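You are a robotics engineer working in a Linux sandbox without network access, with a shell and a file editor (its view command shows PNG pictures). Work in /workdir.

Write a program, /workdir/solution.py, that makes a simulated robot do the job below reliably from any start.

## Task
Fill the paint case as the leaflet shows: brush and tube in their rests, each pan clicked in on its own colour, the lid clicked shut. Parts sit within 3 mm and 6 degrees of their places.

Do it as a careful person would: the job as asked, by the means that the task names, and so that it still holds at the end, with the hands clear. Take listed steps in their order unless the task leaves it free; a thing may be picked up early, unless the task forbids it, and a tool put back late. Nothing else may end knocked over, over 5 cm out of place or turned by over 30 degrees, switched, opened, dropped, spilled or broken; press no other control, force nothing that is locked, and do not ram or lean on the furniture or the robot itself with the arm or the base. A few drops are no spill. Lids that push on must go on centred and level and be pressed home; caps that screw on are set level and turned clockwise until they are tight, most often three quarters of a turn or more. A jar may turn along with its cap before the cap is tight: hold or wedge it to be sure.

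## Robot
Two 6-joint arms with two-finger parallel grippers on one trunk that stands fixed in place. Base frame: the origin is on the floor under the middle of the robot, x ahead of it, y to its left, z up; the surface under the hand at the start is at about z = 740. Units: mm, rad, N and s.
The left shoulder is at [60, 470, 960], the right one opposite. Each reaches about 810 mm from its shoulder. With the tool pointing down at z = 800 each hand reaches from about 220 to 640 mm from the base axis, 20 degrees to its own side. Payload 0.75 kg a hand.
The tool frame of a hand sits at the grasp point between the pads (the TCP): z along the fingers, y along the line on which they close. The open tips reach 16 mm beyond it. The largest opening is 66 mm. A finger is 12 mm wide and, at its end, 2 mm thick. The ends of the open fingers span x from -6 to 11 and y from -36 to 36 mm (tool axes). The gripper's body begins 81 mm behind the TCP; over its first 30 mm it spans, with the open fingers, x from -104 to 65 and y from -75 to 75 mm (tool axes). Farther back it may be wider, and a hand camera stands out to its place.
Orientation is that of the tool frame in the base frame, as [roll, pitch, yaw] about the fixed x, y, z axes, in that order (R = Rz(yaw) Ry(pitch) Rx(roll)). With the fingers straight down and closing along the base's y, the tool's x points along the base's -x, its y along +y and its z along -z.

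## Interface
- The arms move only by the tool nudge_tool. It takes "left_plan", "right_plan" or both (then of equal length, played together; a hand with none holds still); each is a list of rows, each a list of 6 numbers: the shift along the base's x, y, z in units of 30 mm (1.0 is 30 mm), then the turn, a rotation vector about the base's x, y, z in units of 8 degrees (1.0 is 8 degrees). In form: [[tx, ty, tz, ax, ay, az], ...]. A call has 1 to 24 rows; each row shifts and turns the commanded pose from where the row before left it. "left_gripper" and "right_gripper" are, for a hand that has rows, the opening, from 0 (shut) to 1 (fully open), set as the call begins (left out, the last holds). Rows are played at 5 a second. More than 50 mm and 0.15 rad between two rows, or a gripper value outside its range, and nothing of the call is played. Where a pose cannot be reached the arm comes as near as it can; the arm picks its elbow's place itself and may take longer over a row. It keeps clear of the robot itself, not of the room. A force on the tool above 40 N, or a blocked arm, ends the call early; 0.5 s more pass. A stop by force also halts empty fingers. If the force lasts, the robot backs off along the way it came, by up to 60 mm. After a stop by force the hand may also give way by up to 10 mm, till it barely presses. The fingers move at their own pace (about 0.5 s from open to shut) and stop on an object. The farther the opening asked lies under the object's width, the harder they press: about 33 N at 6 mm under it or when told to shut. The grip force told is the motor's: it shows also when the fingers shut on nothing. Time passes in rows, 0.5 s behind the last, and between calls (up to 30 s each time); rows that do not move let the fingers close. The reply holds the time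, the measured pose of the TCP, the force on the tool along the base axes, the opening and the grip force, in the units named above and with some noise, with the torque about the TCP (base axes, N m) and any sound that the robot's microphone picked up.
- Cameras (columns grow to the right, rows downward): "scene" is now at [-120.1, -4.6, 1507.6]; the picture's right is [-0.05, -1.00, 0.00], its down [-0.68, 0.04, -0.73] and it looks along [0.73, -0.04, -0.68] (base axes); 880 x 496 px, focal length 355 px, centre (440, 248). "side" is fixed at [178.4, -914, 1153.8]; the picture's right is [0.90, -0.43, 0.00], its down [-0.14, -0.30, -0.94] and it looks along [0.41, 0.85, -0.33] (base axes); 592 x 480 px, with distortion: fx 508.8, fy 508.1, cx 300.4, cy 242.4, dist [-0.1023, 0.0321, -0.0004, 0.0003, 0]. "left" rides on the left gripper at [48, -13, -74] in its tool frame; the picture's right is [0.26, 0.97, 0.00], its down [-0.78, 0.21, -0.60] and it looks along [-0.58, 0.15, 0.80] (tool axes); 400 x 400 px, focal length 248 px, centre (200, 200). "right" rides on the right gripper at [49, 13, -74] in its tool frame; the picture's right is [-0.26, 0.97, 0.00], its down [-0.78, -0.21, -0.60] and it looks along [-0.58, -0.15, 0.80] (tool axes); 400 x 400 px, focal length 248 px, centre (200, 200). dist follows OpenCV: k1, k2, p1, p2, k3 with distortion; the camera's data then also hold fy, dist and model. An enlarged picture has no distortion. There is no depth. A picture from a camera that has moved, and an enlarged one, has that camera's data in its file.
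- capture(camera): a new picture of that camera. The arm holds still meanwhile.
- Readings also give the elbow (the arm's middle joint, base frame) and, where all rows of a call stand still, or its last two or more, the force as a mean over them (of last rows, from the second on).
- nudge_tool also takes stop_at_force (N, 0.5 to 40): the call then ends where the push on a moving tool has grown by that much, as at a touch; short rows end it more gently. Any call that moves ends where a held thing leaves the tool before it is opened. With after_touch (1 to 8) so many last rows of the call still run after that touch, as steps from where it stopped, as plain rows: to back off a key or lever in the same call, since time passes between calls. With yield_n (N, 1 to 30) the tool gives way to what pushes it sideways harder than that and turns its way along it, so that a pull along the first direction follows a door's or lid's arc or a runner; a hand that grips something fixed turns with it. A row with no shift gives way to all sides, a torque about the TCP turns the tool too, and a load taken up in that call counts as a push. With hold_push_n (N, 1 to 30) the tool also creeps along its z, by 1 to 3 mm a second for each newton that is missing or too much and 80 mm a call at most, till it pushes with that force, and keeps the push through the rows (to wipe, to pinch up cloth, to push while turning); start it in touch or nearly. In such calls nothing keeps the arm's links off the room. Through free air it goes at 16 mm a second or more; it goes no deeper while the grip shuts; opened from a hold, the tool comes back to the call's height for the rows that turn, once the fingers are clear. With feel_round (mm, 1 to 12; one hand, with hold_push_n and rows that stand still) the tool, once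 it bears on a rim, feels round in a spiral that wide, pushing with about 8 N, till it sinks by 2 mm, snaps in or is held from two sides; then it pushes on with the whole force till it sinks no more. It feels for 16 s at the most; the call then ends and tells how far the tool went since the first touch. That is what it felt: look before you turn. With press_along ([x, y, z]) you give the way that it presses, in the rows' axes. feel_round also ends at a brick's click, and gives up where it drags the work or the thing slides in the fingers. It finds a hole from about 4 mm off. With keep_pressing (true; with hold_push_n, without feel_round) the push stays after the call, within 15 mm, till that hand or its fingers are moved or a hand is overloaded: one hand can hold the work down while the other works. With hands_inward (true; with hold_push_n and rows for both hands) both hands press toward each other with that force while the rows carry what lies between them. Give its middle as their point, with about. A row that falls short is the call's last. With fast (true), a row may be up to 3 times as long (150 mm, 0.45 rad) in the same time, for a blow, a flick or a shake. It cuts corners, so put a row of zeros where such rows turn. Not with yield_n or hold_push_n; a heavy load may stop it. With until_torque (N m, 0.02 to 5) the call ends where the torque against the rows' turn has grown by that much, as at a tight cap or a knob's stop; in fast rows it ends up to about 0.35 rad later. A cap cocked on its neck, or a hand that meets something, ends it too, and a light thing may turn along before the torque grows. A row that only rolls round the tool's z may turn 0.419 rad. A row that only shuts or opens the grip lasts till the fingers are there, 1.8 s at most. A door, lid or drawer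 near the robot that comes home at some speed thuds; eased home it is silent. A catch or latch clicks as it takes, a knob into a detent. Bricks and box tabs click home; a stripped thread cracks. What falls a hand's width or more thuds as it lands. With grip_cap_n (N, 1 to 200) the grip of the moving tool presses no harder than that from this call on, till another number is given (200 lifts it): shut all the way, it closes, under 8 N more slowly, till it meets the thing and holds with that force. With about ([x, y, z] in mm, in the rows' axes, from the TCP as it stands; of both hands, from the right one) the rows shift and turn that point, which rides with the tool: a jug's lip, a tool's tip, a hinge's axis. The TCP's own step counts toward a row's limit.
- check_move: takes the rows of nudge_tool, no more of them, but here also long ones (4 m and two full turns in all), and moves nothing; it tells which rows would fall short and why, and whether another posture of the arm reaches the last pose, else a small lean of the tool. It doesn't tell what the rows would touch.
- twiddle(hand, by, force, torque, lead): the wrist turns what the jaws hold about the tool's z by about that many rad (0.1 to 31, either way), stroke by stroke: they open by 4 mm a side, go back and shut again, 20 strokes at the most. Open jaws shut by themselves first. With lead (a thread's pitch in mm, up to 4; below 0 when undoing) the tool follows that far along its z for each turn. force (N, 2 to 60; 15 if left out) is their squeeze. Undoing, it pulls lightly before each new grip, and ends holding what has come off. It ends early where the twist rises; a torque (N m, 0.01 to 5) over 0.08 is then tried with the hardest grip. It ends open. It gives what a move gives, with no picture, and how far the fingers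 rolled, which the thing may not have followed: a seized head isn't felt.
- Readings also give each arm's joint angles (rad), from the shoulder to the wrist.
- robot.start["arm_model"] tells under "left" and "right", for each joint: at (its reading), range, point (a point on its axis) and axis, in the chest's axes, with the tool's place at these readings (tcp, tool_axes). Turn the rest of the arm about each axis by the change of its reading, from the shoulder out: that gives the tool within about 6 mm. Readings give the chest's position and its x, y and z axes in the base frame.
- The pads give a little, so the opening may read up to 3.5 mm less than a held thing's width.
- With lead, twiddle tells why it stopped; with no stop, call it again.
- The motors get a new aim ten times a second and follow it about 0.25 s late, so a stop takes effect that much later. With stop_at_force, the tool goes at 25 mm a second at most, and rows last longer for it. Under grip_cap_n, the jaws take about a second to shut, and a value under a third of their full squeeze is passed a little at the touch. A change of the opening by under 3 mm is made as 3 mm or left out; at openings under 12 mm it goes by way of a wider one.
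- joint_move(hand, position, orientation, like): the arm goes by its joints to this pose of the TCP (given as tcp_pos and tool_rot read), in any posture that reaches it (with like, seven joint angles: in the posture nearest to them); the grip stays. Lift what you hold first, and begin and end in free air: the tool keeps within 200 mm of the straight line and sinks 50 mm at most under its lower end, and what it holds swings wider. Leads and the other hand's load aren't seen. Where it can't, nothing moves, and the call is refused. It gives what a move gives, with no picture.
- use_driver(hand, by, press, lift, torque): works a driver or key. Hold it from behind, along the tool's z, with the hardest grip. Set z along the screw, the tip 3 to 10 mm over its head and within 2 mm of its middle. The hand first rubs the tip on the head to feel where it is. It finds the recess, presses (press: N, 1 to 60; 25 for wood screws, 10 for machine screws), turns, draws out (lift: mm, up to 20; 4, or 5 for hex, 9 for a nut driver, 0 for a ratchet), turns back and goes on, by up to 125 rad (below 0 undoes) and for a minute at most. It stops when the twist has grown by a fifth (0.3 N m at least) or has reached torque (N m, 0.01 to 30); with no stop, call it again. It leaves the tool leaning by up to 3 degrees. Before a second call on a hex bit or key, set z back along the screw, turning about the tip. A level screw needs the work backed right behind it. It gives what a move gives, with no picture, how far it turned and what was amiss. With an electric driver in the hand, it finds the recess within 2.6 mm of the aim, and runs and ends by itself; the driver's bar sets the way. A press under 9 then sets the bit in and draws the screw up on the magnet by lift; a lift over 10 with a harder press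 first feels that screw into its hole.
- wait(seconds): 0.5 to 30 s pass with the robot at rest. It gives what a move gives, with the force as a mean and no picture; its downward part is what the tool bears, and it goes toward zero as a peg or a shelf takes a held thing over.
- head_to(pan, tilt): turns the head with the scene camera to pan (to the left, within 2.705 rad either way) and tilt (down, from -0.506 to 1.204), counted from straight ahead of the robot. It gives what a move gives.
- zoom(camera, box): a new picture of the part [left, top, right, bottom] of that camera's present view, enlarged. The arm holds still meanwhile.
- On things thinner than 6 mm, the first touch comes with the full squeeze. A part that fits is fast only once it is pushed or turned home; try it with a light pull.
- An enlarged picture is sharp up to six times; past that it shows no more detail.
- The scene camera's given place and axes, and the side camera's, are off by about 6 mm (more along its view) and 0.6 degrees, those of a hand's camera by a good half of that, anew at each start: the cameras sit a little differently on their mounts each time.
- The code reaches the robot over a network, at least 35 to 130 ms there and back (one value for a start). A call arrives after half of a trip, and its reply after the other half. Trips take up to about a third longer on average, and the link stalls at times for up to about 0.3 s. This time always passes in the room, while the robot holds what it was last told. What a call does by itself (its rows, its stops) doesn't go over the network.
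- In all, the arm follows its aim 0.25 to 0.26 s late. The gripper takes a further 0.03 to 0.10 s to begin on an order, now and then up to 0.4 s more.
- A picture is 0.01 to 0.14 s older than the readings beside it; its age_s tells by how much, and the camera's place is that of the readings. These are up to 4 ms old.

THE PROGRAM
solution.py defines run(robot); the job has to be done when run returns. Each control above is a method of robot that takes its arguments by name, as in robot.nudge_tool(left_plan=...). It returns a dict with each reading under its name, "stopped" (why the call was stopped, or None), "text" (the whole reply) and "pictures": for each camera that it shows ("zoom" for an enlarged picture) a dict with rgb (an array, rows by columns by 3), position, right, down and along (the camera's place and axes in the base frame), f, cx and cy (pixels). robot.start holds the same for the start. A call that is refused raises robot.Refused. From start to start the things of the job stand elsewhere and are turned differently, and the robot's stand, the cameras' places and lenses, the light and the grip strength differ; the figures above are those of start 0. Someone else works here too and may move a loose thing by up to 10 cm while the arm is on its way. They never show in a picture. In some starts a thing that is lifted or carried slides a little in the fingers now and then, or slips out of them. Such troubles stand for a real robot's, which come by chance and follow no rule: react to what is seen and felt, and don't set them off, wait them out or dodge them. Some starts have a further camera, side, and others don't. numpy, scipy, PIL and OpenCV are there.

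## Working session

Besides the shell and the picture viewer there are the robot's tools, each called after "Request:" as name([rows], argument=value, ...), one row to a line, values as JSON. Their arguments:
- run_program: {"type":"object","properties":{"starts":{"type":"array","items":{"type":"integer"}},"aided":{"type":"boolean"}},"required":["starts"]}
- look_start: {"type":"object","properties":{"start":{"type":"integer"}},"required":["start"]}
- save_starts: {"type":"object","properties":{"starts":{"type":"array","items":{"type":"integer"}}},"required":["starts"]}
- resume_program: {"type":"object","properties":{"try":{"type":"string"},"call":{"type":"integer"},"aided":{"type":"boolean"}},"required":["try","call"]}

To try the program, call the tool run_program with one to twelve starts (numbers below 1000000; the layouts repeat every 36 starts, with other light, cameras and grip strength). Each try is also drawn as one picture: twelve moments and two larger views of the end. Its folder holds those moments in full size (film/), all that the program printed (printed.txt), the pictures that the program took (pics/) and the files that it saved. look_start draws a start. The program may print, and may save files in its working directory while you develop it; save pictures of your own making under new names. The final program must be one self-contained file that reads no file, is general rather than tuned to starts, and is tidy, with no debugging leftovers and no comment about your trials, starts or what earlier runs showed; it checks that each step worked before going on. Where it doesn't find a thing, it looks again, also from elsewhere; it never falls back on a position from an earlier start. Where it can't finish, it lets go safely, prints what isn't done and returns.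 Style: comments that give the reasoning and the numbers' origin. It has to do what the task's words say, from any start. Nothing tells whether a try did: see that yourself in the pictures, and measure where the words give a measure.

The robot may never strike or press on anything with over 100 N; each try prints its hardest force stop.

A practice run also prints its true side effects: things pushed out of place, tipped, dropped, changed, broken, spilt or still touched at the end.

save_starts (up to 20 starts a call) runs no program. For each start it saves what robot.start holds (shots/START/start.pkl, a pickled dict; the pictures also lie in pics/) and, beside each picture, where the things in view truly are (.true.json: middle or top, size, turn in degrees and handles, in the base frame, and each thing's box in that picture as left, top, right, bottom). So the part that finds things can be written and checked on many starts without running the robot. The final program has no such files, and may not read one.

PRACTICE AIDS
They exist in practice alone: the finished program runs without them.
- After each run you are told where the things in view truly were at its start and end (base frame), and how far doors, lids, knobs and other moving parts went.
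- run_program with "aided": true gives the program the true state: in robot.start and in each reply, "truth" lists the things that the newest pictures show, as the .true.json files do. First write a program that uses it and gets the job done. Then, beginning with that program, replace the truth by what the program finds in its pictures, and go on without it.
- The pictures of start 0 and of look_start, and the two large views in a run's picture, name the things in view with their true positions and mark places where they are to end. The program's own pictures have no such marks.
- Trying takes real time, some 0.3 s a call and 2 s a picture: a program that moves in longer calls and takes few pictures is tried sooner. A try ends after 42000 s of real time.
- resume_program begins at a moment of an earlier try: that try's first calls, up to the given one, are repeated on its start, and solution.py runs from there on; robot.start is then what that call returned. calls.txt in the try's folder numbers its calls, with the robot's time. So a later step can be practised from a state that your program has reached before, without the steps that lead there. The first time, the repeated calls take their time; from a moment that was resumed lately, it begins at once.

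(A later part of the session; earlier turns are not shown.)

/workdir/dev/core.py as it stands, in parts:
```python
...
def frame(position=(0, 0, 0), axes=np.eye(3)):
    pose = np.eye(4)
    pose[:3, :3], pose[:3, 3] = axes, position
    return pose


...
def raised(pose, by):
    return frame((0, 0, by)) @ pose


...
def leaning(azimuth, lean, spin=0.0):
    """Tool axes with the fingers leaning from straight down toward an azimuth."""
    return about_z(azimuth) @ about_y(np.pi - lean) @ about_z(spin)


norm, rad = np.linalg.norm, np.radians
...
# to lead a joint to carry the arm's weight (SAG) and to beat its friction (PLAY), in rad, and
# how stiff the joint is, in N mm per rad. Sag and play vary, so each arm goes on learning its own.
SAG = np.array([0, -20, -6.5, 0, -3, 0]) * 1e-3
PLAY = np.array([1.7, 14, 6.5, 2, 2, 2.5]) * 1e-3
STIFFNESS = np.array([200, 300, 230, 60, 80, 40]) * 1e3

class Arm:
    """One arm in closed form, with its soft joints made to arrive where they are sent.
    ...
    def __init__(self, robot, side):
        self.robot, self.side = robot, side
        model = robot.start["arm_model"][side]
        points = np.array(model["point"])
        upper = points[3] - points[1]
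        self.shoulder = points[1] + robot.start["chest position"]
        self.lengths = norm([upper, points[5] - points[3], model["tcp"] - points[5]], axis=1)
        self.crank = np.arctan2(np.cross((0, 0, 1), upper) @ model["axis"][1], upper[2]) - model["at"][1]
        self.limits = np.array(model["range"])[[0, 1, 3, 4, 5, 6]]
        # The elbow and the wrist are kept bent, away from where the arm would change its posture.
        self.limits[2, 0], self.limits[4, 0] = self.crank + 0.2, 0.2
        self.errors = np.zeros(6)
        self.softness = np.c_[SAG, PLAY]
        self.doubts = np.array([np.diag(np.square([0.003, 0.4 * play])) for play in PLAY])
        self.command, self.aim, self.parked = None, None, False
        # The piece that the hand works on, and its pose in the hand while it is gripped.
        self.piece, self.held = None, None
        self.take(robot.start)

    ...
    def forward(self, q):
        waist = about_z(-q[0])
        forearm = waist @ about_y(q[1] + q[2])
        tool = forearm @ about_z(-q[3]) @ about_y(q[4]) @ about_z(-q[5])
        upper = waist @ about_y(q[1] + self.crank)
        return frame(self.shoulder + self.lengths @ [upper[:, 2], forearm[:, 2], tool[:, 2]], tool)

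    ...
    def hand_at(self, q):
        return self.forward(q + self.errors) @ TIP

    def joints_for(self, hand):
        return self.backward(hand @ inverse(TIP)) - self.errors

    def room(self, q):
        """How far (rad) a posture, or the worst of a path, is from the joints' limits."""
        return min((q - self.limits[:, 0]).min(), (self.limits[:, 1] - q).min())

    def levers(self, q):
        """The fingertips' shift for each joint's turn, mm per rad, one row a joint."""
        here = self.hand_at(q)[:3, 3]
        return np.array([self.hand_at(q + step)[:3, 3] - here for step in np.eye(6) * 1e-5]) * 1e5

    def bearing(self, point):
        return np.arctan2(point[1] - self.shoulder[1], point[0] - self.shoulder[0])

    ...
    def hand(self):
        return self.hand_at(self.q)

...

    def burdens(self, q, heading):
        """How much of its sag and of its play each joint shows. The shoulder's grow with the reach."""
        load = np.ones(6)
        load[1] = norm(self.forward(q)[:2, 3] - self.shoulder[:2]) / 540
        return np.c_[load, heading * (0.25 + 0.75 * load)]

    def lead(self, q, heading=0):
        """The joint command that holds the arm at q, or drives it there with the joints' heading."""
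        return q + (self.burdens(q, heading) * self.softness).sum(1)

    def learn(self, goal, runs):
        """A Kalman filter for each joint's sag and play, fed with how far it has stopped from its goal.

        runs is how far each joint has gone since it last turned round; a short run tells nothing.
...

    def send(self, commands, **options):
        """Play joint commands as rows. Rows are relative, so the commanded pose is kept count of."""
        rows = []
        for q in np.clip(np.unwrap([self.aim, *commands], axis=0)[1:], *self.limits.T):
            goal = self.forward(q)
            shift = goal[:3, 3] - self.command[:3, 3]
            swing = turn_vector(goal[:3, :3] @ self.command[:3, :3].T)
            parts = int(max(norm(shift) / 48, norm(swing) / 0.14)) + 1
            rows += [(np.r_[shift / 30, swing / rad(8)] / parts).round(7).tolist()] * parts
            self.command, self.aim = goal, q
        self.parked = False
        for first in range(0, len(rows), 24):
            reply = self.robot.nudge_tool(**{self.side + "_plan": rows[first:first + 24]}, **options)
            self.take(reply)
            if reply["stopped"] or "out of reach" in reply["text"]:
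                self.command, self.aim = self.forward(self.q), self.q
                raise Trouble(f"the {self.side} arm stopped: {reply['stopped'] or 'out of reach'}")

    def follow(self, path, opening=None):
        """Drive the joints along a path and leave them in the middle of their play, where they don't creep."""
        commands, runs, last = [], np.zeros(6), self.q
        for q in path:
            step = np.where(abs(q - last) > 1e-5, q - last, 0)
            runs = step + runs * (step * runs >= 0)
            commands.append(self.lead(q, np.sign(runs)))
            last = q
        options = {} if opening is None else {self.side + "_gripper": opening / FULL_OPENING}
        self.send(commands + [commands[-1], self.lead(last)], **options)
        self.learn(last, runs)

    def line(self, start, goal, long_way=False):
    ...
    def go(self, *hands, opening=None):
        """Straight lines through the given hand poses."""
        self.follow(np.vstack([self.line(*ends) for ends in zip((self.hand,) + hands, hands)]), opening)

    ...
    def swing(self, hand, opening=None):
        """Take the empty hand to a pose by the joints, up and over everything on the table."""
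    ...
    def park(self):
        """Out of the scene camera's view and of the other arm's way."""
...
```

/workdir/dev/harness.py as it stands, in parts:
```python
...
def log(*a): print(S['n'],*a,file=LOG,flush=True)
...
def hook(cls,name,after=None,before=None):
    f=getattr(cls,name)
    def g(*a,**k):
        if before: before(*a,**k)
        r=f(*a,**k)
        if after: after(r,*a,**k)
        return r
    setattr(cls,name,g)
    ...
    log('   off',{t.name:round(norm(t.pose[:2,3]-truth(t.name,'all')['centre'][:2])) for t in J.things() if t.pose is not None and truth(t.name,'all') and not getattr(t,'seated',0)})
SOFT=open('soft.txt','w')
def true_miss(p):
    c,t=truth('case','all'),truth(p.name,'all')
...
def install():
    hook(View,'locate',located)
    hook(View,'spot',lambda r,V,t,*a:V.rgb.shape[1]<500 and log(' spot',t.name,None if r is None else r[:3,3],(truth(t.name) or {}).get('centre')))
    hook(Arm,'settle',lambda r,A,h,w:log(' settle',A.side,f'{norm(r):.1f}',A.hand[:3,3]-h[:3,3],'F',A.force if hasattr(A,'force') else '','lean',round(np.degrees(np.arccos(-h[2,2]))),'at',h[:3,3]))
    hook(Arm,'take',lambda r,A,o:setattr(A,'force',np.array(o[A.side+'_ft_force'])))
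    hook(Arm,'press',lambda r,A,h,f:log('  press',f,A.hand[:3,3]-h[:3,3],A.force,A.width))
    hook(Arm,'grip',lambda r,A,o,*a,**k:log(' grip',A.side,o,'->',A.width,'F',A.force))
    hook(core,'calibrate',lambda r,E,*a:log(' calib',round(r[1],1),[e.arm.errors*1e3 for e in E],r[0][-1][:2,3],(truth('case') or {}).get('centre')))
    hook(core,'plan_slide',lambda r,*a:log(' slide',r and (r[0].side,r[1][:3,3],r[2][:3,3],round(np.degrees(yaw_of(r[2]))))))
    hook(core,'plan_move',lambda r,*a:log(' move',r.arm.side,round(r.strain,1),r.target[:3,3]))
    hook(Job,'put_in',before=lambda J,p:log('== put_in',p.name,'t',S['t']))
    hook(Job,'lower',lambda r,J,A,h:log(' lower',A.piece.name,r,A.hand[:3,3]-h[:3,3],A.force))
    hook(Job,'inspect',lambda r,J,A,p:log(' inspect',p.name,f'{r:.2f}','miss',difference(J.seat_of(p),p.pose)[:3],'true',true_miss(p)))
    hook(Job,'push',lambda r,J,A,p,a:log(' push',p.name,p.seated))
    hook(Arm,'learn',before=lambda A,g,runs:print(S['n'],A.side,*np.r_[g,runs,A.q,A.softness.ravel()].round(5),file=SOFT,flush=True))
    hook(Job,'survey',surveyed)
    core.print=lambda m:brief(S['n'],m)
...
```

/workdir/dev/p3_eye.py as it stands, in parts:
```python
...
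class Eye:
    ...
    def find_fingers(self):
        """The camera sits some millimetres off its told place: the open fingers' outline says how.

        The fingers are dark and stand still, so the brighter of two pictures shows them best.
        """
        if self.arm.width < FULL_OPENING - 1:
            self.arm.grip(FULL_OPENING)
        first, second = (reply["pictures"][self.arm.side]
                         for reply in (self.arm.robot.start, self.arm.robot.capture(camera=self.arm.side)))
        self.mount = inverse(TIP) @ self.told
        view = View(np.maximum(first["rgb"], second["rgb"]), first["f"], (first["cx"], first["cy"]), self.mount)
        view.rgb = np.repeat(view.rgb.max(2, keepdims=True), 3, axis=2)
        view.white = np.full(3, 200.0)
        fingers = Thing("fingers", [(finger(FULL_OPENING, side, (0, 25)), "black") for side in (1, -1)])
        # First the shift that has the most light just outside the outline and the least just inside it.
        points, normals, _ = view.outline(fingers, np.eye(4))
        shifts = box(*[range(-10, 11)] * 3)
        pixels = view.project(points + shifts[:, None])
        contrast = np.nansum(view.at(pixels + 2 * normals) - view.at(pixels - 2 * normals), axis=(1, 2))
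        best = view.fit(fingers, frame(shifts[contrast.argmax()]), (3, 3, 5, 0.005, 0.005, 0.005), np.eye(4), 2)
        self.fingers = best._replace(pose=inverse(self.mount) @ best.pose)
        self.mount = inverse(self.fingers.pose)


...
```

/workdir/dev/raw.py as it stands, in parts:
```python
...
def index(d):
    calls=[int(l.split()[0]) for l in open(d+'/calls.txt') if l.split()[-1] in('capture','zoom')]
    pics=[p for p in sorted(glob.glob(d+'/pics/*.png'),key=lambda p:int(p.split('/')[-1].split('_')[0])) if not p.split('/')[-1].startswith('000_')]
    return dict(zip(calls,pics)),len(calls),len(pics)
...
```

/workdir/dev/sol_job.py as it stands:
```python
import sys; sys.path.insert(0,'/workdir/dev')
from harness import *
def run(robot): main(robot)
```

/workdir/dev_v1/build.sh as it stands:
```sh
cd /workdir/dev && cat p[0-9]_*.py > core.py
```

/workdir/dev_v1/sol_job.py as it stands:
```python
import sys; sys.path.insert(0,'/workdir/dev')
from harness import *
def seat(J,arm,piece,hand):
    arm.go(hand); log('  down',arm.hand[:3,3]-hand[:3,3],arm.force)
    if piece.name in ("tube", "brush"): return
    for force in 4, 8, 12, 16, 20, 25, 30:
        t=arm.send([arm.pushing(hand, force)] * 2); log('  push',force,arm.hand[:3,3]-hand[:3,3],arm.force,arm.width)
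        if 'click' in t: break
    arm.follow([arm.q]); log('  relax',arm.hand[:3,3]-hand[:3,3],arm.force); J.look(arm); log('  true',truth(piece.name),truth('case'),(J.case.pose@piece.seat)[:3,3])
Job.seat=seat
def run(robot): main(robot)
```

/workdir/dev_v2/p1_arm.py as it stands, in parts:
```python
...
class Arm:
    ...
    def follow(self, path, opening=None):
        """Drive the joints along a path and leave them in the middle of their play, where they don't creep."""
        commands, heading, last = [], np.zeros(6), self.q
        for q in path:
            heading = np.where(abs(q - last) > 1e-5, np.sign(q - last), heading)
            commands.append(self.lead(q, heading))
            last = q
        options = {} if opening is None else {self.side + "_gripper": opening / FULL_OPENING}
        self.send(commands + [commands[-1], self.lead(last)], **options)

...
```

View /workdir/pics/a.png

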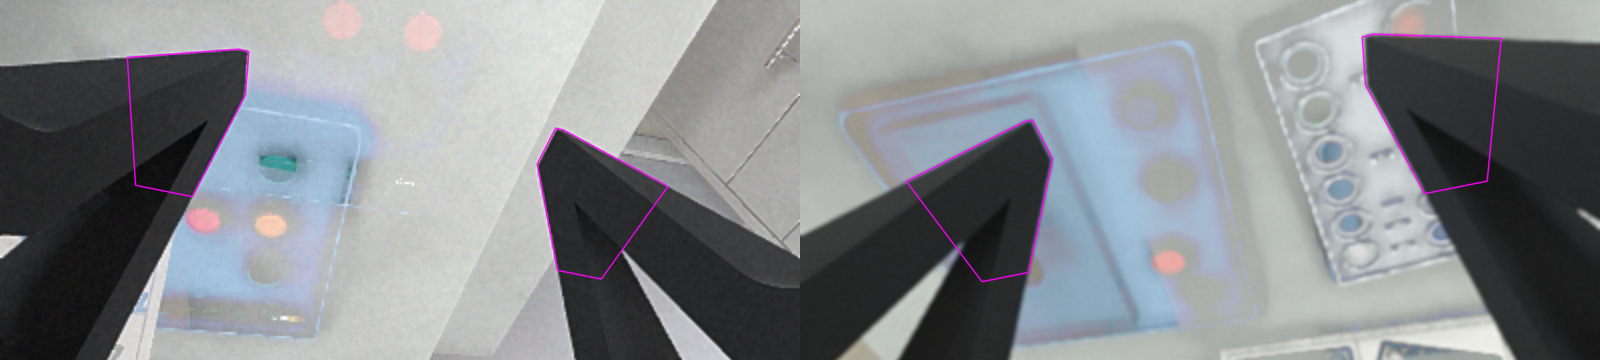

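```bash
cd /workdir && sed -i 's/box(\*\[range(-10, 11)\] \* 3)/box(*[range(-12, 13)] * 3)/' dev/p3_eye.py && cat > dev/soft.py <<'E'
import sys,glob,numpy as np
np.set_printoptions(precision=1,suppress=True,linewidth=200)
def load(d):
    out={}
    for l in open(d+'/soft.txt'):
        w=l.split(); out.setdefault(w[1],[]).append(np.array([w[0]]+w[2:],float))
    return {k:np.array(v) for k,v in out.items()}
if __name__=='__main__':
  for d in sorted(glob.glob(f'/workdir/runs/{sys.argv[1]}_start*')):
    for side,A in load(d).items():
        g,r,q,s=A[:,1:7],A[:,7:13],A[:,13:19],A[:,19:].reshape(-1,6,2); m=(g-q)*1e3
        print(d.split('start')[1],side[0],len(A),'miss mad',1.48*np.median(abs(m),0),'sag',np.median(s[len(s)//2:,:,0],0)*1e3,'play',np.median(s[len(s)//2:,:,1],0)*1e3)
E
python3 dev/soft.py 022; python3 - <<'E'
import sys; sys.path.insert(0,'/workdir/dev')
from soft import *
A=load('/workdir/runs/022_start22')['right']
for a in A[3:24]: print(int(a[0]),'run',a[7:13]*1e3,'miss',(a[1:7]-a[13:19])*1e3,'soft',a[21:25]*1e3)
E
```

```text
0 l 174 miss mad [1.  2.6 4.5 2.4 4.1 2.3] sag [ -0.6 -20.   -9.9   1.5  -0.9  -1.6] play [ 1.7 16.4  7.7  3.   4.6  2.4]
0 r 109 miss mad [1.3 2.4 3.4 2.4 3.2 3.2] sag [ -0.5 -21.4  -7.2  -0.6  -1.7   0.6] play [ 2.3 16.1  6.4  0.8  3.3  2.6]
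16 l 72 miss mad [ 2.2 11.4  7.1  1.9  5.3  3.1] sag [  0.4 -15.7  -8.    0.7   0.9  -0.9] play [ 2.9 21.2  8.5  0.9  6.9  2.6]
16 r 26 miss mad [1.7 7.  6.1 2.1 4.6 2.2] sag [  1.  -21.   -6.1  -0.8  -2.3   1. ] play [ 2.1 17.4  3.9  1.7 -1.   1.2]
20 l 145 miss mad [0.9 2.8 3.9 2.3 3.4 2.9] sag [ -0.3 -24.6  -5.9   1.6  -1.6   1.1] play [ 3.1 16.9  8.1  0.6  4.7  1.3]
20 r 113 miss mad [0.9 2.3 4.6 2.1 3.1 2.5] sag [  0.1 -22.3  -6.7  -1.   -0.7   0.2] play [ 1.3 15.2  8.1  4.1  6.   3.4]
22 l 50 miss mad [1.2 2.2 5.5 2.6 3.4 3.2] sag [  0.1 -20.7  -9.5   0.1   0.4   1.1] play [ 2.1 14.5  5.8  3.2  3.   1.8]
22 r 92 miss mad [1.1 3.9 4.1 2.1 3.6 2.9] sag [ -0.1 -20.7  -8.1  -0.7  -0.4  -0.5] play [ 2.6 16.6  7.3  1.1  6.8  2.4]
3 l 201 miss mad [1.2 3.9 6.4 2.3 4.8 3. ] sag [  0.2 -19.9  -9.2   1.1  -0.6   0.9] play [ 0.8 15.4  7.8  2.9  7.4  3.7]
3 r 178 miss mad [1.4 3.9 5.9 1.6 4.4 2.3] sag [ -0.1 -21.9  -6.5   0.1  -1.4   0.6] play [ 2.2 14.1  5.7  0.4  5.9  2.1]
33 l 225 miss mad [1.5 3.4 5.3 2.4 5.5 3.1] sag [  0.5 -20.4  -9.2  -0.5  -0.1   1.6] play [ 1.5 16.   8.7  2.4  9.1  4. ]
33 r 104 miss mad [1.5 3.7 7.1 2.2 5.4 3.2] sag [ -0.3 -20.6 -11.   -0.1   1.3  -1.2] play [ 2.2 16.4  9.4  1.1  7.6  2.2]
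4 l 86 miss mad [ 1.8 10.1  5.8  2.   7.7  4.2] sag [  0.7 -17.   -7.1   1.1  -3.8  -0.5] play [ 2.  23.2  7.4  2.5  9.1  6.9]
4 r 25 miss mad [1.2 4.3 4.3 2.  3.9 4.6] sag [  0.  -21.6  -5.2   0.1  -1.2   0.6] play [ 2.9 14.2  6.2  2.   0.8  2.4]
8 l 177 miss mad [1.  2.9 4.7 2.  4.3 3. ] sag [ -0.8 -21.6  -6.2   0.7  -3.1   0.3] play [ 1.8 16.4  6.5  4.5  3.4  3.6]
8 r 142 miss mad [0.9 2.8 4.4 2.3 4.6 3.3] sag [  0.2 -23.1  -7.7  -1.3  -0.5   1.6] play [ 2.5 15.5  5.4  1.7  3.9  3.3]
24 run [  117.5   421.2    34.2   -92.5   -74.2 -1142.3] miss [ 0.7  1.9 -7.6 -1.   4.5  0.7] soft [-17.4  13.7 -10.6   6.3]
26 run [  6.4  43.2  26.5  -5.2 -72.7   7.1] miss [ 1.4 -4.8 -1.9 -0.8  3.6  0.5] soft [-17.1  14.  -12.    4.9]
27 run [ 1.4 -4.8 -1.9 -0.8  3.6  0.5] miss [ 1.2 -4.5 -1.8  2.1  4.4  1.1] soft [-17.7  13.3 -12.3   4.6]
28 run [ 1.2 -4.5 -1.8  2.1  4.4  1.1] miss [ 1.2 -3.8 -1.8 -1.7  6.5  0.8] soft [-18.9  14.5 -12.3   4.6]
29 run [ 1.2 -3.8 -1.8 -1.7  6.6  0.8] miss [ 0.7 -5.4  8.1  0.4 -5.4  1.8] soft [-19.6  15.2 -12.3   4.6]
30 run [  0.6  22.1  11.    0.3 -35.9   1.8] miss [-0.4  5.8  3.4 -1.7 -4.6  0.2] soft [-19.6  15.2 -12.3   4.6]
31 run [-0.4  5.7  3.4 -1.7 -4.6  0.2] miss [-0.9  6.   3.  -0.2 -2.7  1.1] soft [-18.7  16.1 -11.9   5. ]
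32 run [-0.9  5.9  3.  -0.2 -2.7  1.1] miss [-1.   5.2  4.5  0.3 -4.3  0.7] soft [-18.   16.8 -11.9   5. ]
33 run [-1.   5.2  4.5  0.3 -4.3  0.7] miss [ 0.1  6.   3.3 -2.7 -2.9  1.2] soft [-17.4  17.4 -11.9   5. ]
35 run [  0.  -79.2 -22.4   0.  101.5   0. ] miss [ 0.6 -6.8  6.4 -1.   2.   0.5] soft [-16.8  18.1 -11.5   5.4]
36 run [   0.   -85.9 -171.6    0.   257.5    0.2] miss [-1.  -1.  -1.1  1.3  5.4 -2.9] soft [-17.9  19.2 -10.2   4.2]
41 run [-569.3 1438.    34.2   53.8 -260.2 -351.1] miss [ 0.3 -6.1 -1.5 -1.3  1.7  5.2] soft [-18.   19.3 -10.4   4.4]
43 run [  5.8  35.6  30.8  -4.3 -74.9  10.4] miss [-1.6 -0.6 -2.3  1.3  2.9  1. ] soft [-18.8  18.6 -10.6   4.2]
44 run [ -1.7  26.9  -0.1   1.3 -27.6   1. ] miss [ -1.1   4.6   4.   -2.2 -12.2   5. ] soft [-18.8  18.5 -10.9   3.9]
45 run [ -1.1   4.6   4.   -2.2 -12.2   5. ] miss [ -1.2   2.6   8.   -1.7 -10.7   4.7] soft [-18.4  19.  -10.9   3.9]
46 run [ -1.2   2.6   8.   -1.7 -10.7   4.7] miss [-1.1  6.   1.2 -1.8 -2.7  4.2] soft [-18.1  19.2 -10.9   3.9]
47 run [-1.1  6.   1.2 -1.8 -2.7  4.2] miss [-1.6  3.9  5.4 -0.1 -7.4  0.8] soft [-18.1  19.2 -10.8   4. ]
49 run [  0.1 -78.8 -23.3   0.1 102.1  -0. ] miss [ 0.4 -0.9 -1.1 -1.9  3.3  0.6] soft [-17.7  19.6 -10.8   4. ]
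50 run [   0.   -86.1 -168.4    0.   254.5    0. ] miss [ 0.8 -0.1  2.8 -1.8  2.4 -1.8] soft [-17.9  19.8 -10.9   4.2]
55 run [-569.5 1436.    34.2   53.8 -260.1 -355.4] miss [ -0.7 -11.6  12.1  -1.5 -12.1   1.7] soft [-17.9  19.8 -10.6   3.8]
57 run [  4.7  31.2  43.   -4.1 -86.4   8.6] miss [ -0.6 -10.7   5.9  -0.3  -1.2  -5.7] soft [-18.6  19.1  -9.8   4.6]
```

```bash
cd /workdir && cat > dev/soft2.py <<'E'
import sys; sys.path.insert(0,'/workdir/dev')
from soft import *
from core import *
import pickle
class Fake:
    def __init__(s,st): s.start=st
st=pickle.load(open('/workdir/shots/0/start.pkl','rb')); ARM={h:Arm(Fake(st),h) for h in('left','right')}
def data(run,skip=()):
    for d in sorted(glob.glob(f'/workdir/runs/{run}_start*')):
        if d.split('start')[1] in skip: continue
        for side,A in load(d).items():
            arm=ARM[side]; g,r,q,s=A[:,1:7],A[:,7:13],A[:,13:19],A[:,19:].reshape(-1,6,2)
            B=np.array([arm.burdens(a,np.sign(b)) for a,b in zip(g,r)]); y=(B*s).sum(2)+g-q
            Hg=np.array([arm.hand_at(a)[:3,3] for a in g]); Hq=np.array([arm.hand_at(a)[:3,3] for a in q])
            settle=np.r_[False,abs(g[1:]-g[:-1]).max(1)<1e-4]
            yield d.split('start')[1]+side[0],dict(n=A[:,0],g=g,r=r,q=q,B=B,y=y,H=Hg,e=Hq-Hg,settle=settle,s=s)
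if __name__=='__main__':
    D=dict(data(sys.argv[1],('4','16','22'))); C={k:np.concatenate([v[k] for v in D.values()]) for k in next(iter(D.values()))}
    free=C['H'][:,2]>760; mad=lambda x:1.48*np.median(abs(x-np.median(x,0)),0); moving=abs(C['r']).max(1)>1e-4
    for name,m in('moves',~C['settle']&free&moving),('settles',C['settle']&free): print(name,m.sum(),'cart median',np.median(C['e'][m],0),'mad',mad(C['e'][m]),'norm pct',np.percentile(norm(C['e'][m],axis=1),(50,75,90)))
    for j in 1,2,4:
        for name,m in('move',~C['settle']&free),('settle',C['settle']&free):
            out=[]
            for lo,hi in(-9,-.1),(-.1,-.03),(-.03,-.01),(-.01,-.005),(-.005,-.002),(.002,.005),(.005,.01),(.01,.03),(.03,.1),(.1,9):
                k=m&(C['r'][:,j]>lo)&(C['r'][:,j]<=hi)
                if k.sum()>4:
                    y=(C['y'][k,j]-C['B'][k,j,0]*(-.0215 if j==1 else 0))/abs(C['B'][k,j,1])*1e3
                    out.append(f"{np.median(C['r'][k,j])*1e3:.0f}: {np.median(y):.1f}±{mad(y):.1f}({k.sum()})")
            print(j,name,' | '.join(out))
E
python3 dev/soft2.py 022
```

```text
moves 860 cart median [-0.1 -0.1 -0.1] mad [0.9 0.9 1.2] norm pct [1.6 2.3 3.3]
settles 234 cart median [-0.1 -0.  -0.2] mad [0.8 0.8 1.4] norm pct [1.5 2.2 3.3]
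1 move -145: -13.9±3.3(129) | -54: -16.0±3.8(155) | -16: -19.2±5.3(6) | 4: 11.6±5.7(6) | 8: 14.7±3.1(23) | 17: 15.8±3.4(93) | 56: 16.0±3.1(203) | 293: 14.9±3.8(232)
1 settle -7: -19.8±2.9(32) | -3: -16.6±2.8(58) | 3: 17.7±2.7(39) | 6: 17.7±4.6(19)
2 move -500: -15.1±7.5(182) | -66: -14.7±4.6(55) | -17: -15.2±6.0(99) | -8: -15.1±6.4(45) | -3: -14.7±7.3(21) | 4: -2.5±3.8(22) | 7: -1.0±3.5(38) | 21: -0.9±4.4(116) | 47: -1.6±6.5(141) | 556: -1.5±4.7(108)
2 settle -12: -21.5±8.8(19) | -6: -20.0±5.7(31) | -4: -15.3±4.4(34) | 3: 0.6±4.0(41) | 7: 1.5±5.7(44) | 13: 4.7±5.2(11)
4 move -186: -4.9±4.6(221) | -61: -5.6±4.5(196) | -19: -6.2±5.8(97) | -9: -2.2±4.8(10) | 6: -2.5±4.0(6) | 13: 3.9±2.4(9) | 52: 5.0±4.8(125) | 213: 4.1±5.1(187)
4 settle -11: -12.0±7.6(6) | -6: -6.1±7.1(25) | -3: -5.2±4.6(46) | 3: 3.0±4.9(44) | 6: 4.1±6.6(29)
```

```bash
cd /workdir && cat > dev/soft3.py <<'E'
import sys; sys.path.insert(0,'/workdir/dev')
from soft2 import *
D=dict(data('022',('4','16')))
for k,v in D.items():
    arm=ARM['left' if k[-1]=='l' else 'right']; v['J']=np.array([arm.levers(g) for g in v['g']]); v['ok']=(v['H'][:,2]>760)&(abs(v['r'][:,[1,2,4]]).min(1)>.004)&~v['settle']
C={k:np.concatenate([v[k] for v in D.values()]) for k in next(iter(D.values()))}; m=C['ok']
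th=np.array([least_squares(lambda t:(C['y'][m,j]-C['B'][m,j]@t)*300,[0,0],loss='soft_l1').x for j in range(6)]); print(th.T*1e3)
def rep(name,res):
    e=np.einsum('nj,njk->nk',res,C['J'])[m]; print(name,m.sum(),'sd',e.std(0).round(2).tolist(),'norm pct',np.percentile(norm(e,axis=1),(50,75,90,99)).round(2).tolist())
rep('kalman',C['g']-C['q']); rep('old fixed',C['y']-(C['B']*np.c_[SAG,PLAY]).sum(2)); R=C['y']-(C['B']*th).sum(2); rep('fixed',R)
print(np.corrcoef(R[m].T).round(2).tolist()[1:5:1])
res=[]
for k,v in D.items():
    o=v['ok']; t=np.array([least_squares(lambda t:(v['y'][o,j]-v['B'][o,j]@t)*300,th[j],loss='soft_l1').x for j in range(6)]); res.append(v['y']-(v['B']*t).sum(2)); print(k,o.sum(),t[[1,2,4]].ravel()*1e3)
rep('per arm',np.vstack(res))
g=C['g']; sg=np.sign(C['r']); F=np.c_[np.ones(len(g)),C['B'][:,1,0],np.sin(g[:,1]+g[:,2]),np.sin(g[:,1]+g[:,2]+g[:,4]),sg[:,[1,2,4]],sg[:,1]*C['B'][:,1,0],sg[:,2]*np.sin(g[:,1]+g[:,2])]
R2=R.copy()
for j in 1,2,4:
    t=least_squares(lambda t:(C['y'][m,j]-F[m]@t)*300,np.zeros(F.shape[1]),loss='soft_l1').x; R2[:,j]=C['y'][:,j]-F@t; print(j,t*1e3)
rep('rich',R2)
E
python3 dev/soft3.py
```

```text
[[ -0.2 -21.3  -8.3   0.   -0.5   0. ]
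 [  2.   15.2   6.8   1.7   4.8   1.9]]
kalman 862 sd [1.28, 1.67, 4.15] norm pct [1.59, 2.26, 3.32, 8.15]
old fixed 862 sd [1.22, 1.66, 4.16] norm pct [1.86, 2.7, 3.88, 9.02]
fixed 862 sd [1.25, 1.69, 4.08] norm pct [1.55, 2.19, 3.01, 7.61]
[[-0.02, 1.0, -0.29, 0.03, 0.39, -0.02], [0.06, -0.29, 1.0, -0.02, -0.37, 0.06], [-0.28, 0.03, -0.02, 1.0, -0.0, -0.56], [-0.07, 0.39, -0.37, -0.0, 1.0, -0.04]]
0l 91 [-20.6  15.3 -10.1   7.6  -0.3   5.3]
0r 65 [-22.1  15.9  -7.5   6.2  -1.5   3. ]
20l 81 [-24.   16.5  -5.6   7.4  -1.5   3.6]
20r 58 [-21.7  15.1  -7.7   7.4   0.6   4.4]
22l 30 [-20.5  14.4  -8.7   4.9  -0.7   2.7]
22r 45 [-21.2  15.4  -8.9   6.8   0.1   6.3]
3l 87 [-19.8  15.   -9.    7.2  -0.9   5.7]
3r 100 [-21.5  14.9  -7.1   6.5  -0.8   5.6]
33l 94 [-20.1  14.9  -9.7   6.5   0.7   6.4]
33r 55 [-21.3  15.2  -9.3   8.    0.    5.5]
8l 87 [-20.8  14.8  -8.1   7.6  -0.6   4.2]
8r 69 [-22.   15.3  -8.7   4.9   0.2   5.2]
per arm 862 sd [1.21, 1.67, 4.06] norm pct [1.46, 2.09, 2.87, 7.59]
1 [  1.2 -23.6   0.5   4.6   3.6   0.3  -0.2  11.5  -0.1]
2 [ 1.  -6.3 -3.9  0.9 -0.7  6.2 -0.8  1.3 -0.1]
4 [-3.   6.2 -3.3 -3.3 -0.8  3.4  3.9 -1.  -3.7]
rich 862 sd [1.2, 1.65, 4.0] norm pct [1.43, 2.02, 2.78, 8.44]
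```

```bash
cd /workdir && python3 - <<'E'
def sub(f,a,b):
    s=open(f).read(); assert s.count(a)==1,(f,a,s.count(a)); open(f,'w').write(s.replace(a,b))
def between(f,a,b,new):
    s=open(f).read(); i=s.index(a); j=s.index(b,i); open(f,'w').write(s[:i]+new+s[j:])
f='dev/p1_arm.py'
sub(f," Sag and play vary, so each arm goes on learning its own.","")
between(f,'SAG = np','STIFFNESS =','''SAG = np.array([0, -21.3, -8.3, 0, -0.5, 0]) * 1e-3
PLAY = np.array([2, 15.2, 6.8, 1.7, 4.8, 1.9]) * 1e-3
''')
between(f,'        self.softness =','        self.command, self.aim, self.parked','')
between(f,'    def burdens(','    def send(','''    def lead(self, q, heading=0):
        """The joint command that holds the arm at q, or drives it there with the joints' heading."""
        load = np.ones(6)
        load[1] = norm(self.forward(q)[:2, 3] - self.shoulder[:2]) / 540
        return q + SAG * load + heading * PLAY * (0.25 + 0.75 * load)

''')
between(f,'        commands, runs, last =','            last = q','''        commands, heading, last = [], np.zeros(6), self.q
        for q in path:
            heading = np.where(abs(q - last) > 1e-5, np.sign(q - last), heading)
            commands.append(self.lead(q, heading))
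''')
sub(f,"        self.learn(last, runs)\n","")
f='dev/harness.py'
between(f,"    hook(Arm,'learn'","    hook(Job,'survey'","""    hook(Arm,'follow',lambda r,A,p,*a:norm(A.hand[:3,3]-A.hand_at(p[-1])[:3,3])>5 and log(' FAR',A.side,A.hand[:3,3]-A.hand_at(p[-1])[:3,3],'room',round(A.room(p[-1]),2),A.force))
""")
sub(f,"SOFT=open('soft.txt','w')\n","")
E
sh dev/build.sh
cat > solution.py <<'E'
import sys; sys.path.insert(0,'/workdir/dev')
from core import *
import pickle
np.set_printoptions(precision=2,suppress=True,linewidth=200)
TAILS={'A':[1,0],'B':[1,1,1,0],'C':[1,1,.3,.05,0],'D':[1,1],'E':[1,1,.5],'F':[1,1,.6,.3,.1,0]}
class A2(Arm):
    def follow(self,path,opening=None):
        commands, heading, last = [], np.zeros(6), self.q
        for q in path:
            heading = np.where(abs(q - last) > 1e-5, np.sign(q - last), heading)
            commands.append(self.lead(q, heading)); last = q
        self.send(commands+[self.lead(last,heading*t) for t in TAILS[self.tail]])
def run(robot):
    arms=[A2(robot,h) for h in('left','right')]
    for a in arms: a.tail='A'; a.park()
    rnd=np.random.default_rng(int(abs(robot.start['left_tcp_pos'][0]*10))); arm=arms[rnd.integers(2)]; out=[]
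    for k in range(12):
        p=np.array([rnd.uniform(300,520),rnd.uniform(-50,50)+np.sign(arm.shoulder[1])*60,830]); H=frame(p,leaning(arm.bearing(p),rad(rnd.uniform(0,15)),rnd.uniform(-1,1))); arm.tail='A'; arm.swing(raised(H,20))
        for t in TAILS:
            arm.tail=t; arm.go(raised(H,30)); e0=arm.hand[:3,3]-p-(0,0,30)
            arm.go(H); e1=arm.hand[:3,3]-p
            arm.follow([arm.joints_for(H)]); e2=arm.hand[:3,3]-p
            out.append((t,e0,e1,e2))
    pickle.dump(out,open('out.pkl','wb'))
E
```

```text
(no output)
```

Request:
run_program(starts=[22,16,0], aided=true)

```text
start 22: the program ran to its end; ended at 510 s after 230 calls; force stops 0; side effects: none; picture: runs/023_start22/film.png
truly, at the start (base frame, mm): paint case middle [485.0, -87.0, 747.0], turned -77.0 degrees; short brush middle [639.0, 257.0, 754.0], turned -92.0 degrees; paint tube middle [634.0, 126.0, 754.0], turned -92.0 degrees; teal paint pan middle [441.0, 294.0, 751.0], turned 88.0 degrees; red paint pan middle [435.0, 246.0, 751.0], turned -169.0 degrees; black paint pan middle [435.0, 144.0, 751.0], turned 88.0 degrees; yellow paint pan middle [506.0, 291.0, 751.0], turned 88.0 degrees; purple paint pan middle [537.0, 239.0, 751.0], turned 126.0 degrees; white paint pan middle [523.0, 114.0, 751.0], turned -134.0 degrees; green paint pan middle [571.0, 289.0, 751.0], turned 88.0 degrees; pink paint pan middle [584.0, 135.0, 751.0], turned 123.0 degrees; blue paint pan middle [425.0, -296.0, 751.0], turned 89.0 degrees; brown paint pan middle [491.0, -297.0, 751.0], turned 89.0 degrees; orange paint pan middle [557.0, -297.0, 751.0], turned 89.0 degrees; grey paint pan middle [610.0, -284.0, 751.0], turned 94.0 degrees; case lid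 middle [523.0, -434.0, 762.0], turned -1.0 degrees
truly, at the end (base frame, mm): paint case middle [485.0, -87.0, 747.0], turned -77.0 degrees; short brush middle [639.0, 257.0, 754.0], turned -92.0 degrees; paint tube middle [634.0, 126.0, 754.0], turned -92.0 degrees; teal paint pan middle [441.0, 294.0, 751.0], turned 88.0 degrees; red paint pan middle [435.0, 246.0, 751.0], turned -169.0 degrees; black paint pan middle [435.0, 144.0, 751.0], turned 88.0 degrees; yellow paint pan middle [506.0, 291.0, 751.0], turned 88.0 degrees; purple paint pan middle [537.0, 239.0, 751.0], turned 126.0 degrees; white paint pan middle [523.0, 114.0, 751.0], turned -134.0 degrees; green paint pan middle [571.0, 289.0, 751.0], turned 88.0 degrees; pink paint pan middle [584.0, 135.0, 751.0], turned 123.0 degrees; blue paint pan middle [425.0, -296.0, 751.0], turned 89.0 degrees; brown paint pan middle [491.0, -297.0, 751.0], turned 89.0 degrees; orange paint pan middle [557.0, -297.0, 751.0], turned 89.0 degrees; grey paint pan middle [610.0, -284.0, 751.0], turned 94.0 degrees; case lid middle [523.0, -434.0, 762.0], turned -1.0 degrees

start 16: the program ran to its end; ended at 486 s after 230 calls; force stops 0; side effects: none; picture: runs/023_start16/film.png
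truly, at the start (base frame, mm): paint case middle [523.0, 4.0, 747.0], turned 10.0 degrees; short brush middle [650.0, 396.0, 754.0], turned -90.0 degrees; paint tube middle [632.0, 223.0, 751.0], turned -1.0 degrees; teal paint pan middle [450.0, 425.0, 751.0], turned 90.0 degrees; red paint pan middle [453.0, 333.0, 751.0], turned 20.0 degrees; black paint pan middle [464.0, 280.0, 751.0], turned 90.0 degrees; yellow paint pan middle [515.0, 425.0, 751.0], turned 90.0 degrees; purple paint pan middle [520.0, 317.0, 751.0], turned -93.0 degrees; white paint pan middle [518.0, 246.0, 751.0], turned 118.0 degrees; green paint pan middle [580.0, 425.0, 751.0], turned 90.0 degrees; pink paint pan middle [519.0, 368.0, 751.0], turned 65.0 degrees; blue paint pan middle [445.0, -166.0, 751.0], turned 90.0 degrees; brown paint pan middle [511.0, -166.0, 751.0], turned 90.0 degrees; orange paint pan middle [592.0, -184.0, 751.0], turned -100.0 degrees; grey paint pan middle [643.0, -165.0, 751.0], turned 90.0 degrees; case lid middle [545.0, -303.0, 762.0], turned 0.0 degrees
truly, at the end (base frame, mm): paint case middle [523.0, 4.0, 747.0], turned 10.0 degrees; short brush middle [650.0, 396.0, 754.0], turned -90.0 degrees; paint tube middle [632.0, 223.0, 751.0], turned -1.0 degrees; teal paint pan middle [450.0, 425.0, 751.0], turned 90.0 degrees; red paint pan middle [453.0, 333.0, 751.0], turned 20.0 degrees; black paint pan middle [464.0, 280.0, 751.0], turned 90.0 degrees; yellow paint pan middle [515.0, 425.0, 751.0], turned 90.0 degrees; purple paint pan middle [520.0, 317.0, 751.0], turned -93.0 degrees; white paint pan middle [518.0, 246.0, 751.0], turned 118.0 degrees; green paint pan middle [580.0, 425.0, 751.0], turned 90.0 degrees; pink paint pan middle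 [519.0, 368.0, 751.0], turned 65.0 degrees; blue paint pan middle [445.0, -166.0, 751.0], turned 90.0 degrees; brown paint pan middle [511.0, -166.0, 751.0], turned 90.0 degrees; orange paint pan middle [592.0, -184.0, 751.0], turned -100.0 degrees; grey paint pan middle [643.0, -165.0, 751.0], turned 90.0 degrees; case lid middle [545.0, -303.0, 762.0], turned 0.0 degrees

start 0: the program ran to its end; ended at 496 s after 231 calls; force stops 0; side effects: none; picture: runs/023_start0/film.png
truly, at the start (base frame, mm): paint case middle [540.0, -77.0, 747.0], turned -50.0 degrees; short brush middle [699.0, 314.0, 754.0], turned -89.0 degrees; paint tube middle [649.0, 213.0, 751.0], turned -12.0 degrees; teal paint pan middle [498.0, 340.0, 751.0], turned 91.0 degrees; red paint pan middle [500.0, 265.0, 751.0], turned 91.0 degrees; black paint pan middle [501.0, 190.0, 751.0], turned 91.0 degrees; yellow paint pan middle [563.0, 341.0, 751.0], turned 91.0 degrees; purple paint pan middle [557.0, 246.0, 751.0], turned -151.0 degrees; white paint pan middle [576.0, 180.0, 751.0], turned -102.0 degrees; green paint pan middle [628.0, 342.0, 751.0], turned 91.0 degrees; pink paint pan middle [630.0, 267.0, 751.0], turned 91.0 degrees; blue paint pan middle [481.0, -283.0, 751.0], turned 89.0 degrees; brown paint pan middle [547.0, -313.0, 751.0], turned -108.0 degrees; orange paint pan middle [601.0, -293.0, 751.0], turned 56.0 degrees; grey paint pan middle [672.0, -303.0, 751.0], turned 175.0 degrees; case lid middle [578.0, -422.0, 762.0], turned -1.0 degrees
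truly, at the end (base frame, mm): paint case middle [540.0, -77.0, 747.0], turned -50.0 degrees; short brush middle [699.0, 314.0, 754.0], turned -89.0 degrees; paint tube middle [649.0, 213.0, 751.0], turned -12.0 degrees; teal paint pan middle [498.0, 340.0, 751.0], turned 91.0 degrees; red paint pan middle [500.0, 265.0, 751.0], turned 91.0 degrees; black paint pan middle [501.0, 190.0, 751.0], turned 91.0 degrees; yellow paint pan middle [563.0, 341.0, 751.0], turned 91.0 degrees; purple paint pan middle [557.0, 246.0, 751.0], turned -151.0 degrees; white paint pan middle [576.0, 180.0, 751.0], turned -102.0 degrees; green paint pan middle [628.0, 342.0, 751.0], turned 91.0 degrees; pink paint pan middle [630.0, 267.0, 751.0], turned 91.0 degrees; blue paint pan middle [481.0, -283.0, 751.0], turned 89.0 degrees; brown paint pan middle [547.0, -313.0, 751.0], turned -108.0 degrees; orange paint pan middle [601.0, -293.0, 751.0], turned 56.0 degrees; grey paint pan middle [672.0, -303.0, 751.0], turned 175.0 degrees; case lid middle [578.0, -422.0, 762.0], turned -1.0 degrees
```

```bash
cd /workdir && cp dev/sol_job.py solution.py; python3 - <<'E'
import pickle,glob,numpy as np
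np.set_printoptions(precision=2,suppress=True,linewidth=200)
O=sum((pickle.load(open(f,'rb')) for f in glob.glob('runs/023_*/out.pkl')),[])
for t in 'ABCDEF':
    E=np.array([o[1:] for o in O if o[0]==t]); print(t,len(E),*[f"{n} mean {E[:,i].mean(0)} sd {E[:,i].std(0)} rms {np.sqrt((E[:,i]**2).sum(1).mean()):.2f} |" for i,n in enumerate(('up','down','settle'))])
E
```

```text
A 36 up mean [-3.12  2.46 -6.48] sd [ 9.17  9.48 18.76] rms 24.16 | down mean [-2.1   1.22 -3.41] sd [ 6.93  7.07 11.86] rms 16.01 | settle mean [-1.95  1.15 -3.33] sd [ 7.32  7.38 12.21] rms 16.53 |
B 36 up mean [-3.02  2.09 -5.13] sd [ 8.47  8.82 15.34] rms 20.61 | down mean [-2.18  1.11 -3.99] sd [ 6.93  7.21 11.86] rms 16.20 | settle mean [-2.01  1.19 -3.22] sd [ 6.89  7.   11.41] rms 15.57 |
C 36 up mean [-2.94  2.39 -5.86] sd [ 8.98  9.17 17.61] rms 22.88 | down mean [-1.87  1.15 -3.36] sd [ 6.85  7.03 11.15] rms 15.39 | settle mean [-1.91  1.29 -3.36] sd [ 7.01  7.08 11.48] rms 15.73 |
D 36 up mean [-3.21  2.36 -5.91] sd [ 8.92  8.96 17.01] rms 22.36 | down mean [-1.71  0.92 -3.14] sd [6.28 6.24 9.2 ] rms 13.30 | settle mean [-2.31  1.44 -4.08] sd [ 7.29  7.14 13.19] rms 17.38 |
E 36 up mean [-2.94  2.16 -6.06] sd [ 9.    9.33 17.67] rms 23.03 | down mean [-2.19  1.09 -3.99] sd [ 7.06  7.07 12.11] rms 16.38 | settle mean [-1.95  1.22 -3.61] sd [ 7.22  7.23 12.59] rms 16.77 |
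F 36 up mean [-2.89  2.15 -5.25] sd [ 8.9   9.13 16.91] rms 22.12 | down mean [-2.01  1.01 -3.12] sd [ 6.78  6.75 11.07] rms 15.13 | settle mean [-1.89  1.05 -2.73] sd [ 7.13  7.11 12.2 ] rms 16.20 |
```

```bash
cd /workdir && python3 - <<'E'
import pickle,glob,numpy as np
np.set_printoptions(precision=1,suppress=True,linewidth=200)
O=sum((pickle.load(open(f,'rb')) for f in glob.glob('runs/023_*/out.pkl')),[])
A=np.array([o[1:] for o in O]).reshape(-1,6,3,3); ok=np.median(np.linalg.norm(A[:,:,0],axis=2),1)<4; A=A[ok]
for k,t in enumerate('ABCDEF'):
    E=A[:,k]; print(t,len(E),*[f"{n} z {E[:,i,2].mean():.1f} sd {E[:,i].std(0)} rms {np.sqrt((E[:,i]**2).sum(1).mean()):.2f} |" for i,n in enumerate(('up','down','settle'))])
E
grep -A60 "put_in lid" runs/022_start3/log.txt | cut -c1-170 | grep -v "move r\|move l" | head -42
```

```text
A 32 up z -0.3 sd [1.4 0.9 2.5] rms 3.10 | down z 0.0 sd [1.3 1.1 2. ] rms 2.71 | settle z 0.0 sd [1.3 1.1 1.7] rms 2.55 |
B 32 up z 0.0 sd [1.5 0.8 2.3] rms 3.00 | down z -0.6 sd [1.4 1.2 2. ] rms 2.90 | settle z -0.2 sd [1.2 1.  1.7] rms 2.47 |
C 32 up z 0.0 sd [1.3 0.8 2. ] rms 2.63 | down z -0.3 sd [1.3 1.1 2.5] rms 3.14 | settle z -0.1 sd [1.2 1.  1.6] rms 2.37 |
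D 32 up z -0.2 sd [1.3 0.7 1.6] rms 2.28 | down z -0.5 sd [1.  1.1 1.2] rms 2.18 | settle z -0.5 sd [1.3 1.2 1.3] rms 2.31 |
E 32 up z -0.2 sd [1.5 1.  1.6] rms 2.60 | down z -0.8 sd [1.2 1.2 1.8] rms 2.74 | settle z -0.1 sd [1.2 0.8 1.6] rms 2.37 |
F 32 up z 0.3 sd [1.4 0.8 2.4] rms 2.99 | down z -0.1 sd [1.3 1.  1.8] rms 2.63 | settle z 0.3 sd [1.1 0.9 1.3] rms 2.17 |
487 == put_in lid t 859.8
490  locate lid LYING share 0.98 n 131 moved [ 1.3 -0.4  1.6] [-0.   0.  -0.3] at [ 553.8 -478.2  745.7] 179.9 true ([559.0, -469.0, 762.0], 1.0, 0)
492  locate lid ENDWISE share 1.00 n 134 moved [-1.   0.  -0.2] [ 0.2 -0.1  0. ] at [ 554.8 -478.3  745.5] 179.9 true ([559.0, -469.0, 762.0], 1.0, 0)
493  settle right 1.1 [0.1 0.1 1.1] F [-0.7  0.1 -0.5] lean 0 at [ 554.8 -478.1  788. ]
494  settle right 0.7 [-0.1  0.2  0.7] F [-2.7 -0.6 -0.9] lean 0 at [ 554.8 -478.2  772. ]
495  grip right 0 -> 13.2 F [-4.5 -0.2  0.5]
498  locate lid HELD share 0.83 n 95 moved [ 1.9 -0.4 -1.3] [-0.1  0.1  0. ] at [391.4  -8.8 776.5] -13.1 true ([385.0, -1.0, 797.0], -13.0, 0)
498  locate case KNOWN share 0.67 n 126 moved [-0.2  0.   0.8] [-0.1 -0.2 -0.1] at [390.3  -7.2 746.8] 166.8 true ([386.0, -1.0, 747.0], 168.0, 0)
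502  settle right 1.1 [ 0.3 -0.5 -0.9] F [ 3.5  5.2 -2.1] lean 0 at [388.6  -6.4 785. ]
504   press 3 [ 1.3 -1.4 -0.4] [-1.5 -2.9  1.2] 13.2
505   press 7 [ 1.6 -1.5 -1.1] [-0.5 -1.8  7.9] 13.2
506  lower lid True [ 1.7 -1.3 -1.4] [2.6 5.4 0.9]
507  grip right 20 -> 20.2 F [ 3.5  5.2 -0.6]
510  locate lid KNOWN share 0.75 n 97 moved [ 1.   1.3 -0.4] [-0.  -0.   0.3] at [389.   -8.3 747.9] 167.1 true ([385.0, -1.0, 766.0], -12.0, 0)
510  locate case KNOWN share 0.42 n 122 moved [-0.   0.2 -0.3] [ 0.2  0.  -0.1] at [390.3  -7.4 746.5] 166.6 true ([386.0, -1.0, 747.0], 168.0, 0)
510 ## 510 Setback: the case is not where it was.
511  grip right 66.0 -> 65.6 F [ 1.1  1.1 -0.2]
518  spot case None [386.0, -1.0, 747.0]
522  spot case None [386.0, -1.0, 747.0]
524  spot case None [386.0, -1.0, 747.0]
526  spot case None [386.0, -1.0, 747.0]
531  spot case None [386.0, -1.0, 747.0]
533  spot case None [386.0, -1.0, 747.0]
535  spot case None [386.0, -1.0, 747.0]
537  spot case None [386.0, -1.0, 747.0]
537 ## 537 Setback: the case is not to be seen.
538  grip right 66.0 -> 65.6 F [0.7 0.9 0.3]
545  spot case None [386.0, -1.0, 747.0]
549  spot case None [386.0, -1.0, 747.0]
551  spot case None [386.0, -1.0, 747.0]
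553  spot case None [386.0, -1.0, 747.0]
558  spot case None [386.0, -1.0, 747.0]
560  spot case None [386.0, -1.0, 747.0]
562  spot case None [386.0, -1.0, 747.0]
564  spot case None [386.0, -1.0, 747.0]
564 ## 564 Setback: the case is not to be seen.
565  grip right 66.0 -> 65.6 F [1.6 1.3 0.7]
572  spot case None [386.0, -1.0, 747.0]
576  spot case None [386.0, -1.0, 747.0]
578  spot case None [386.0, -1.0, 747.0]
580  spot case None [386.0, -1.0, 747.0]
585  spot case None [386.0, -1.0, 747.0]
```

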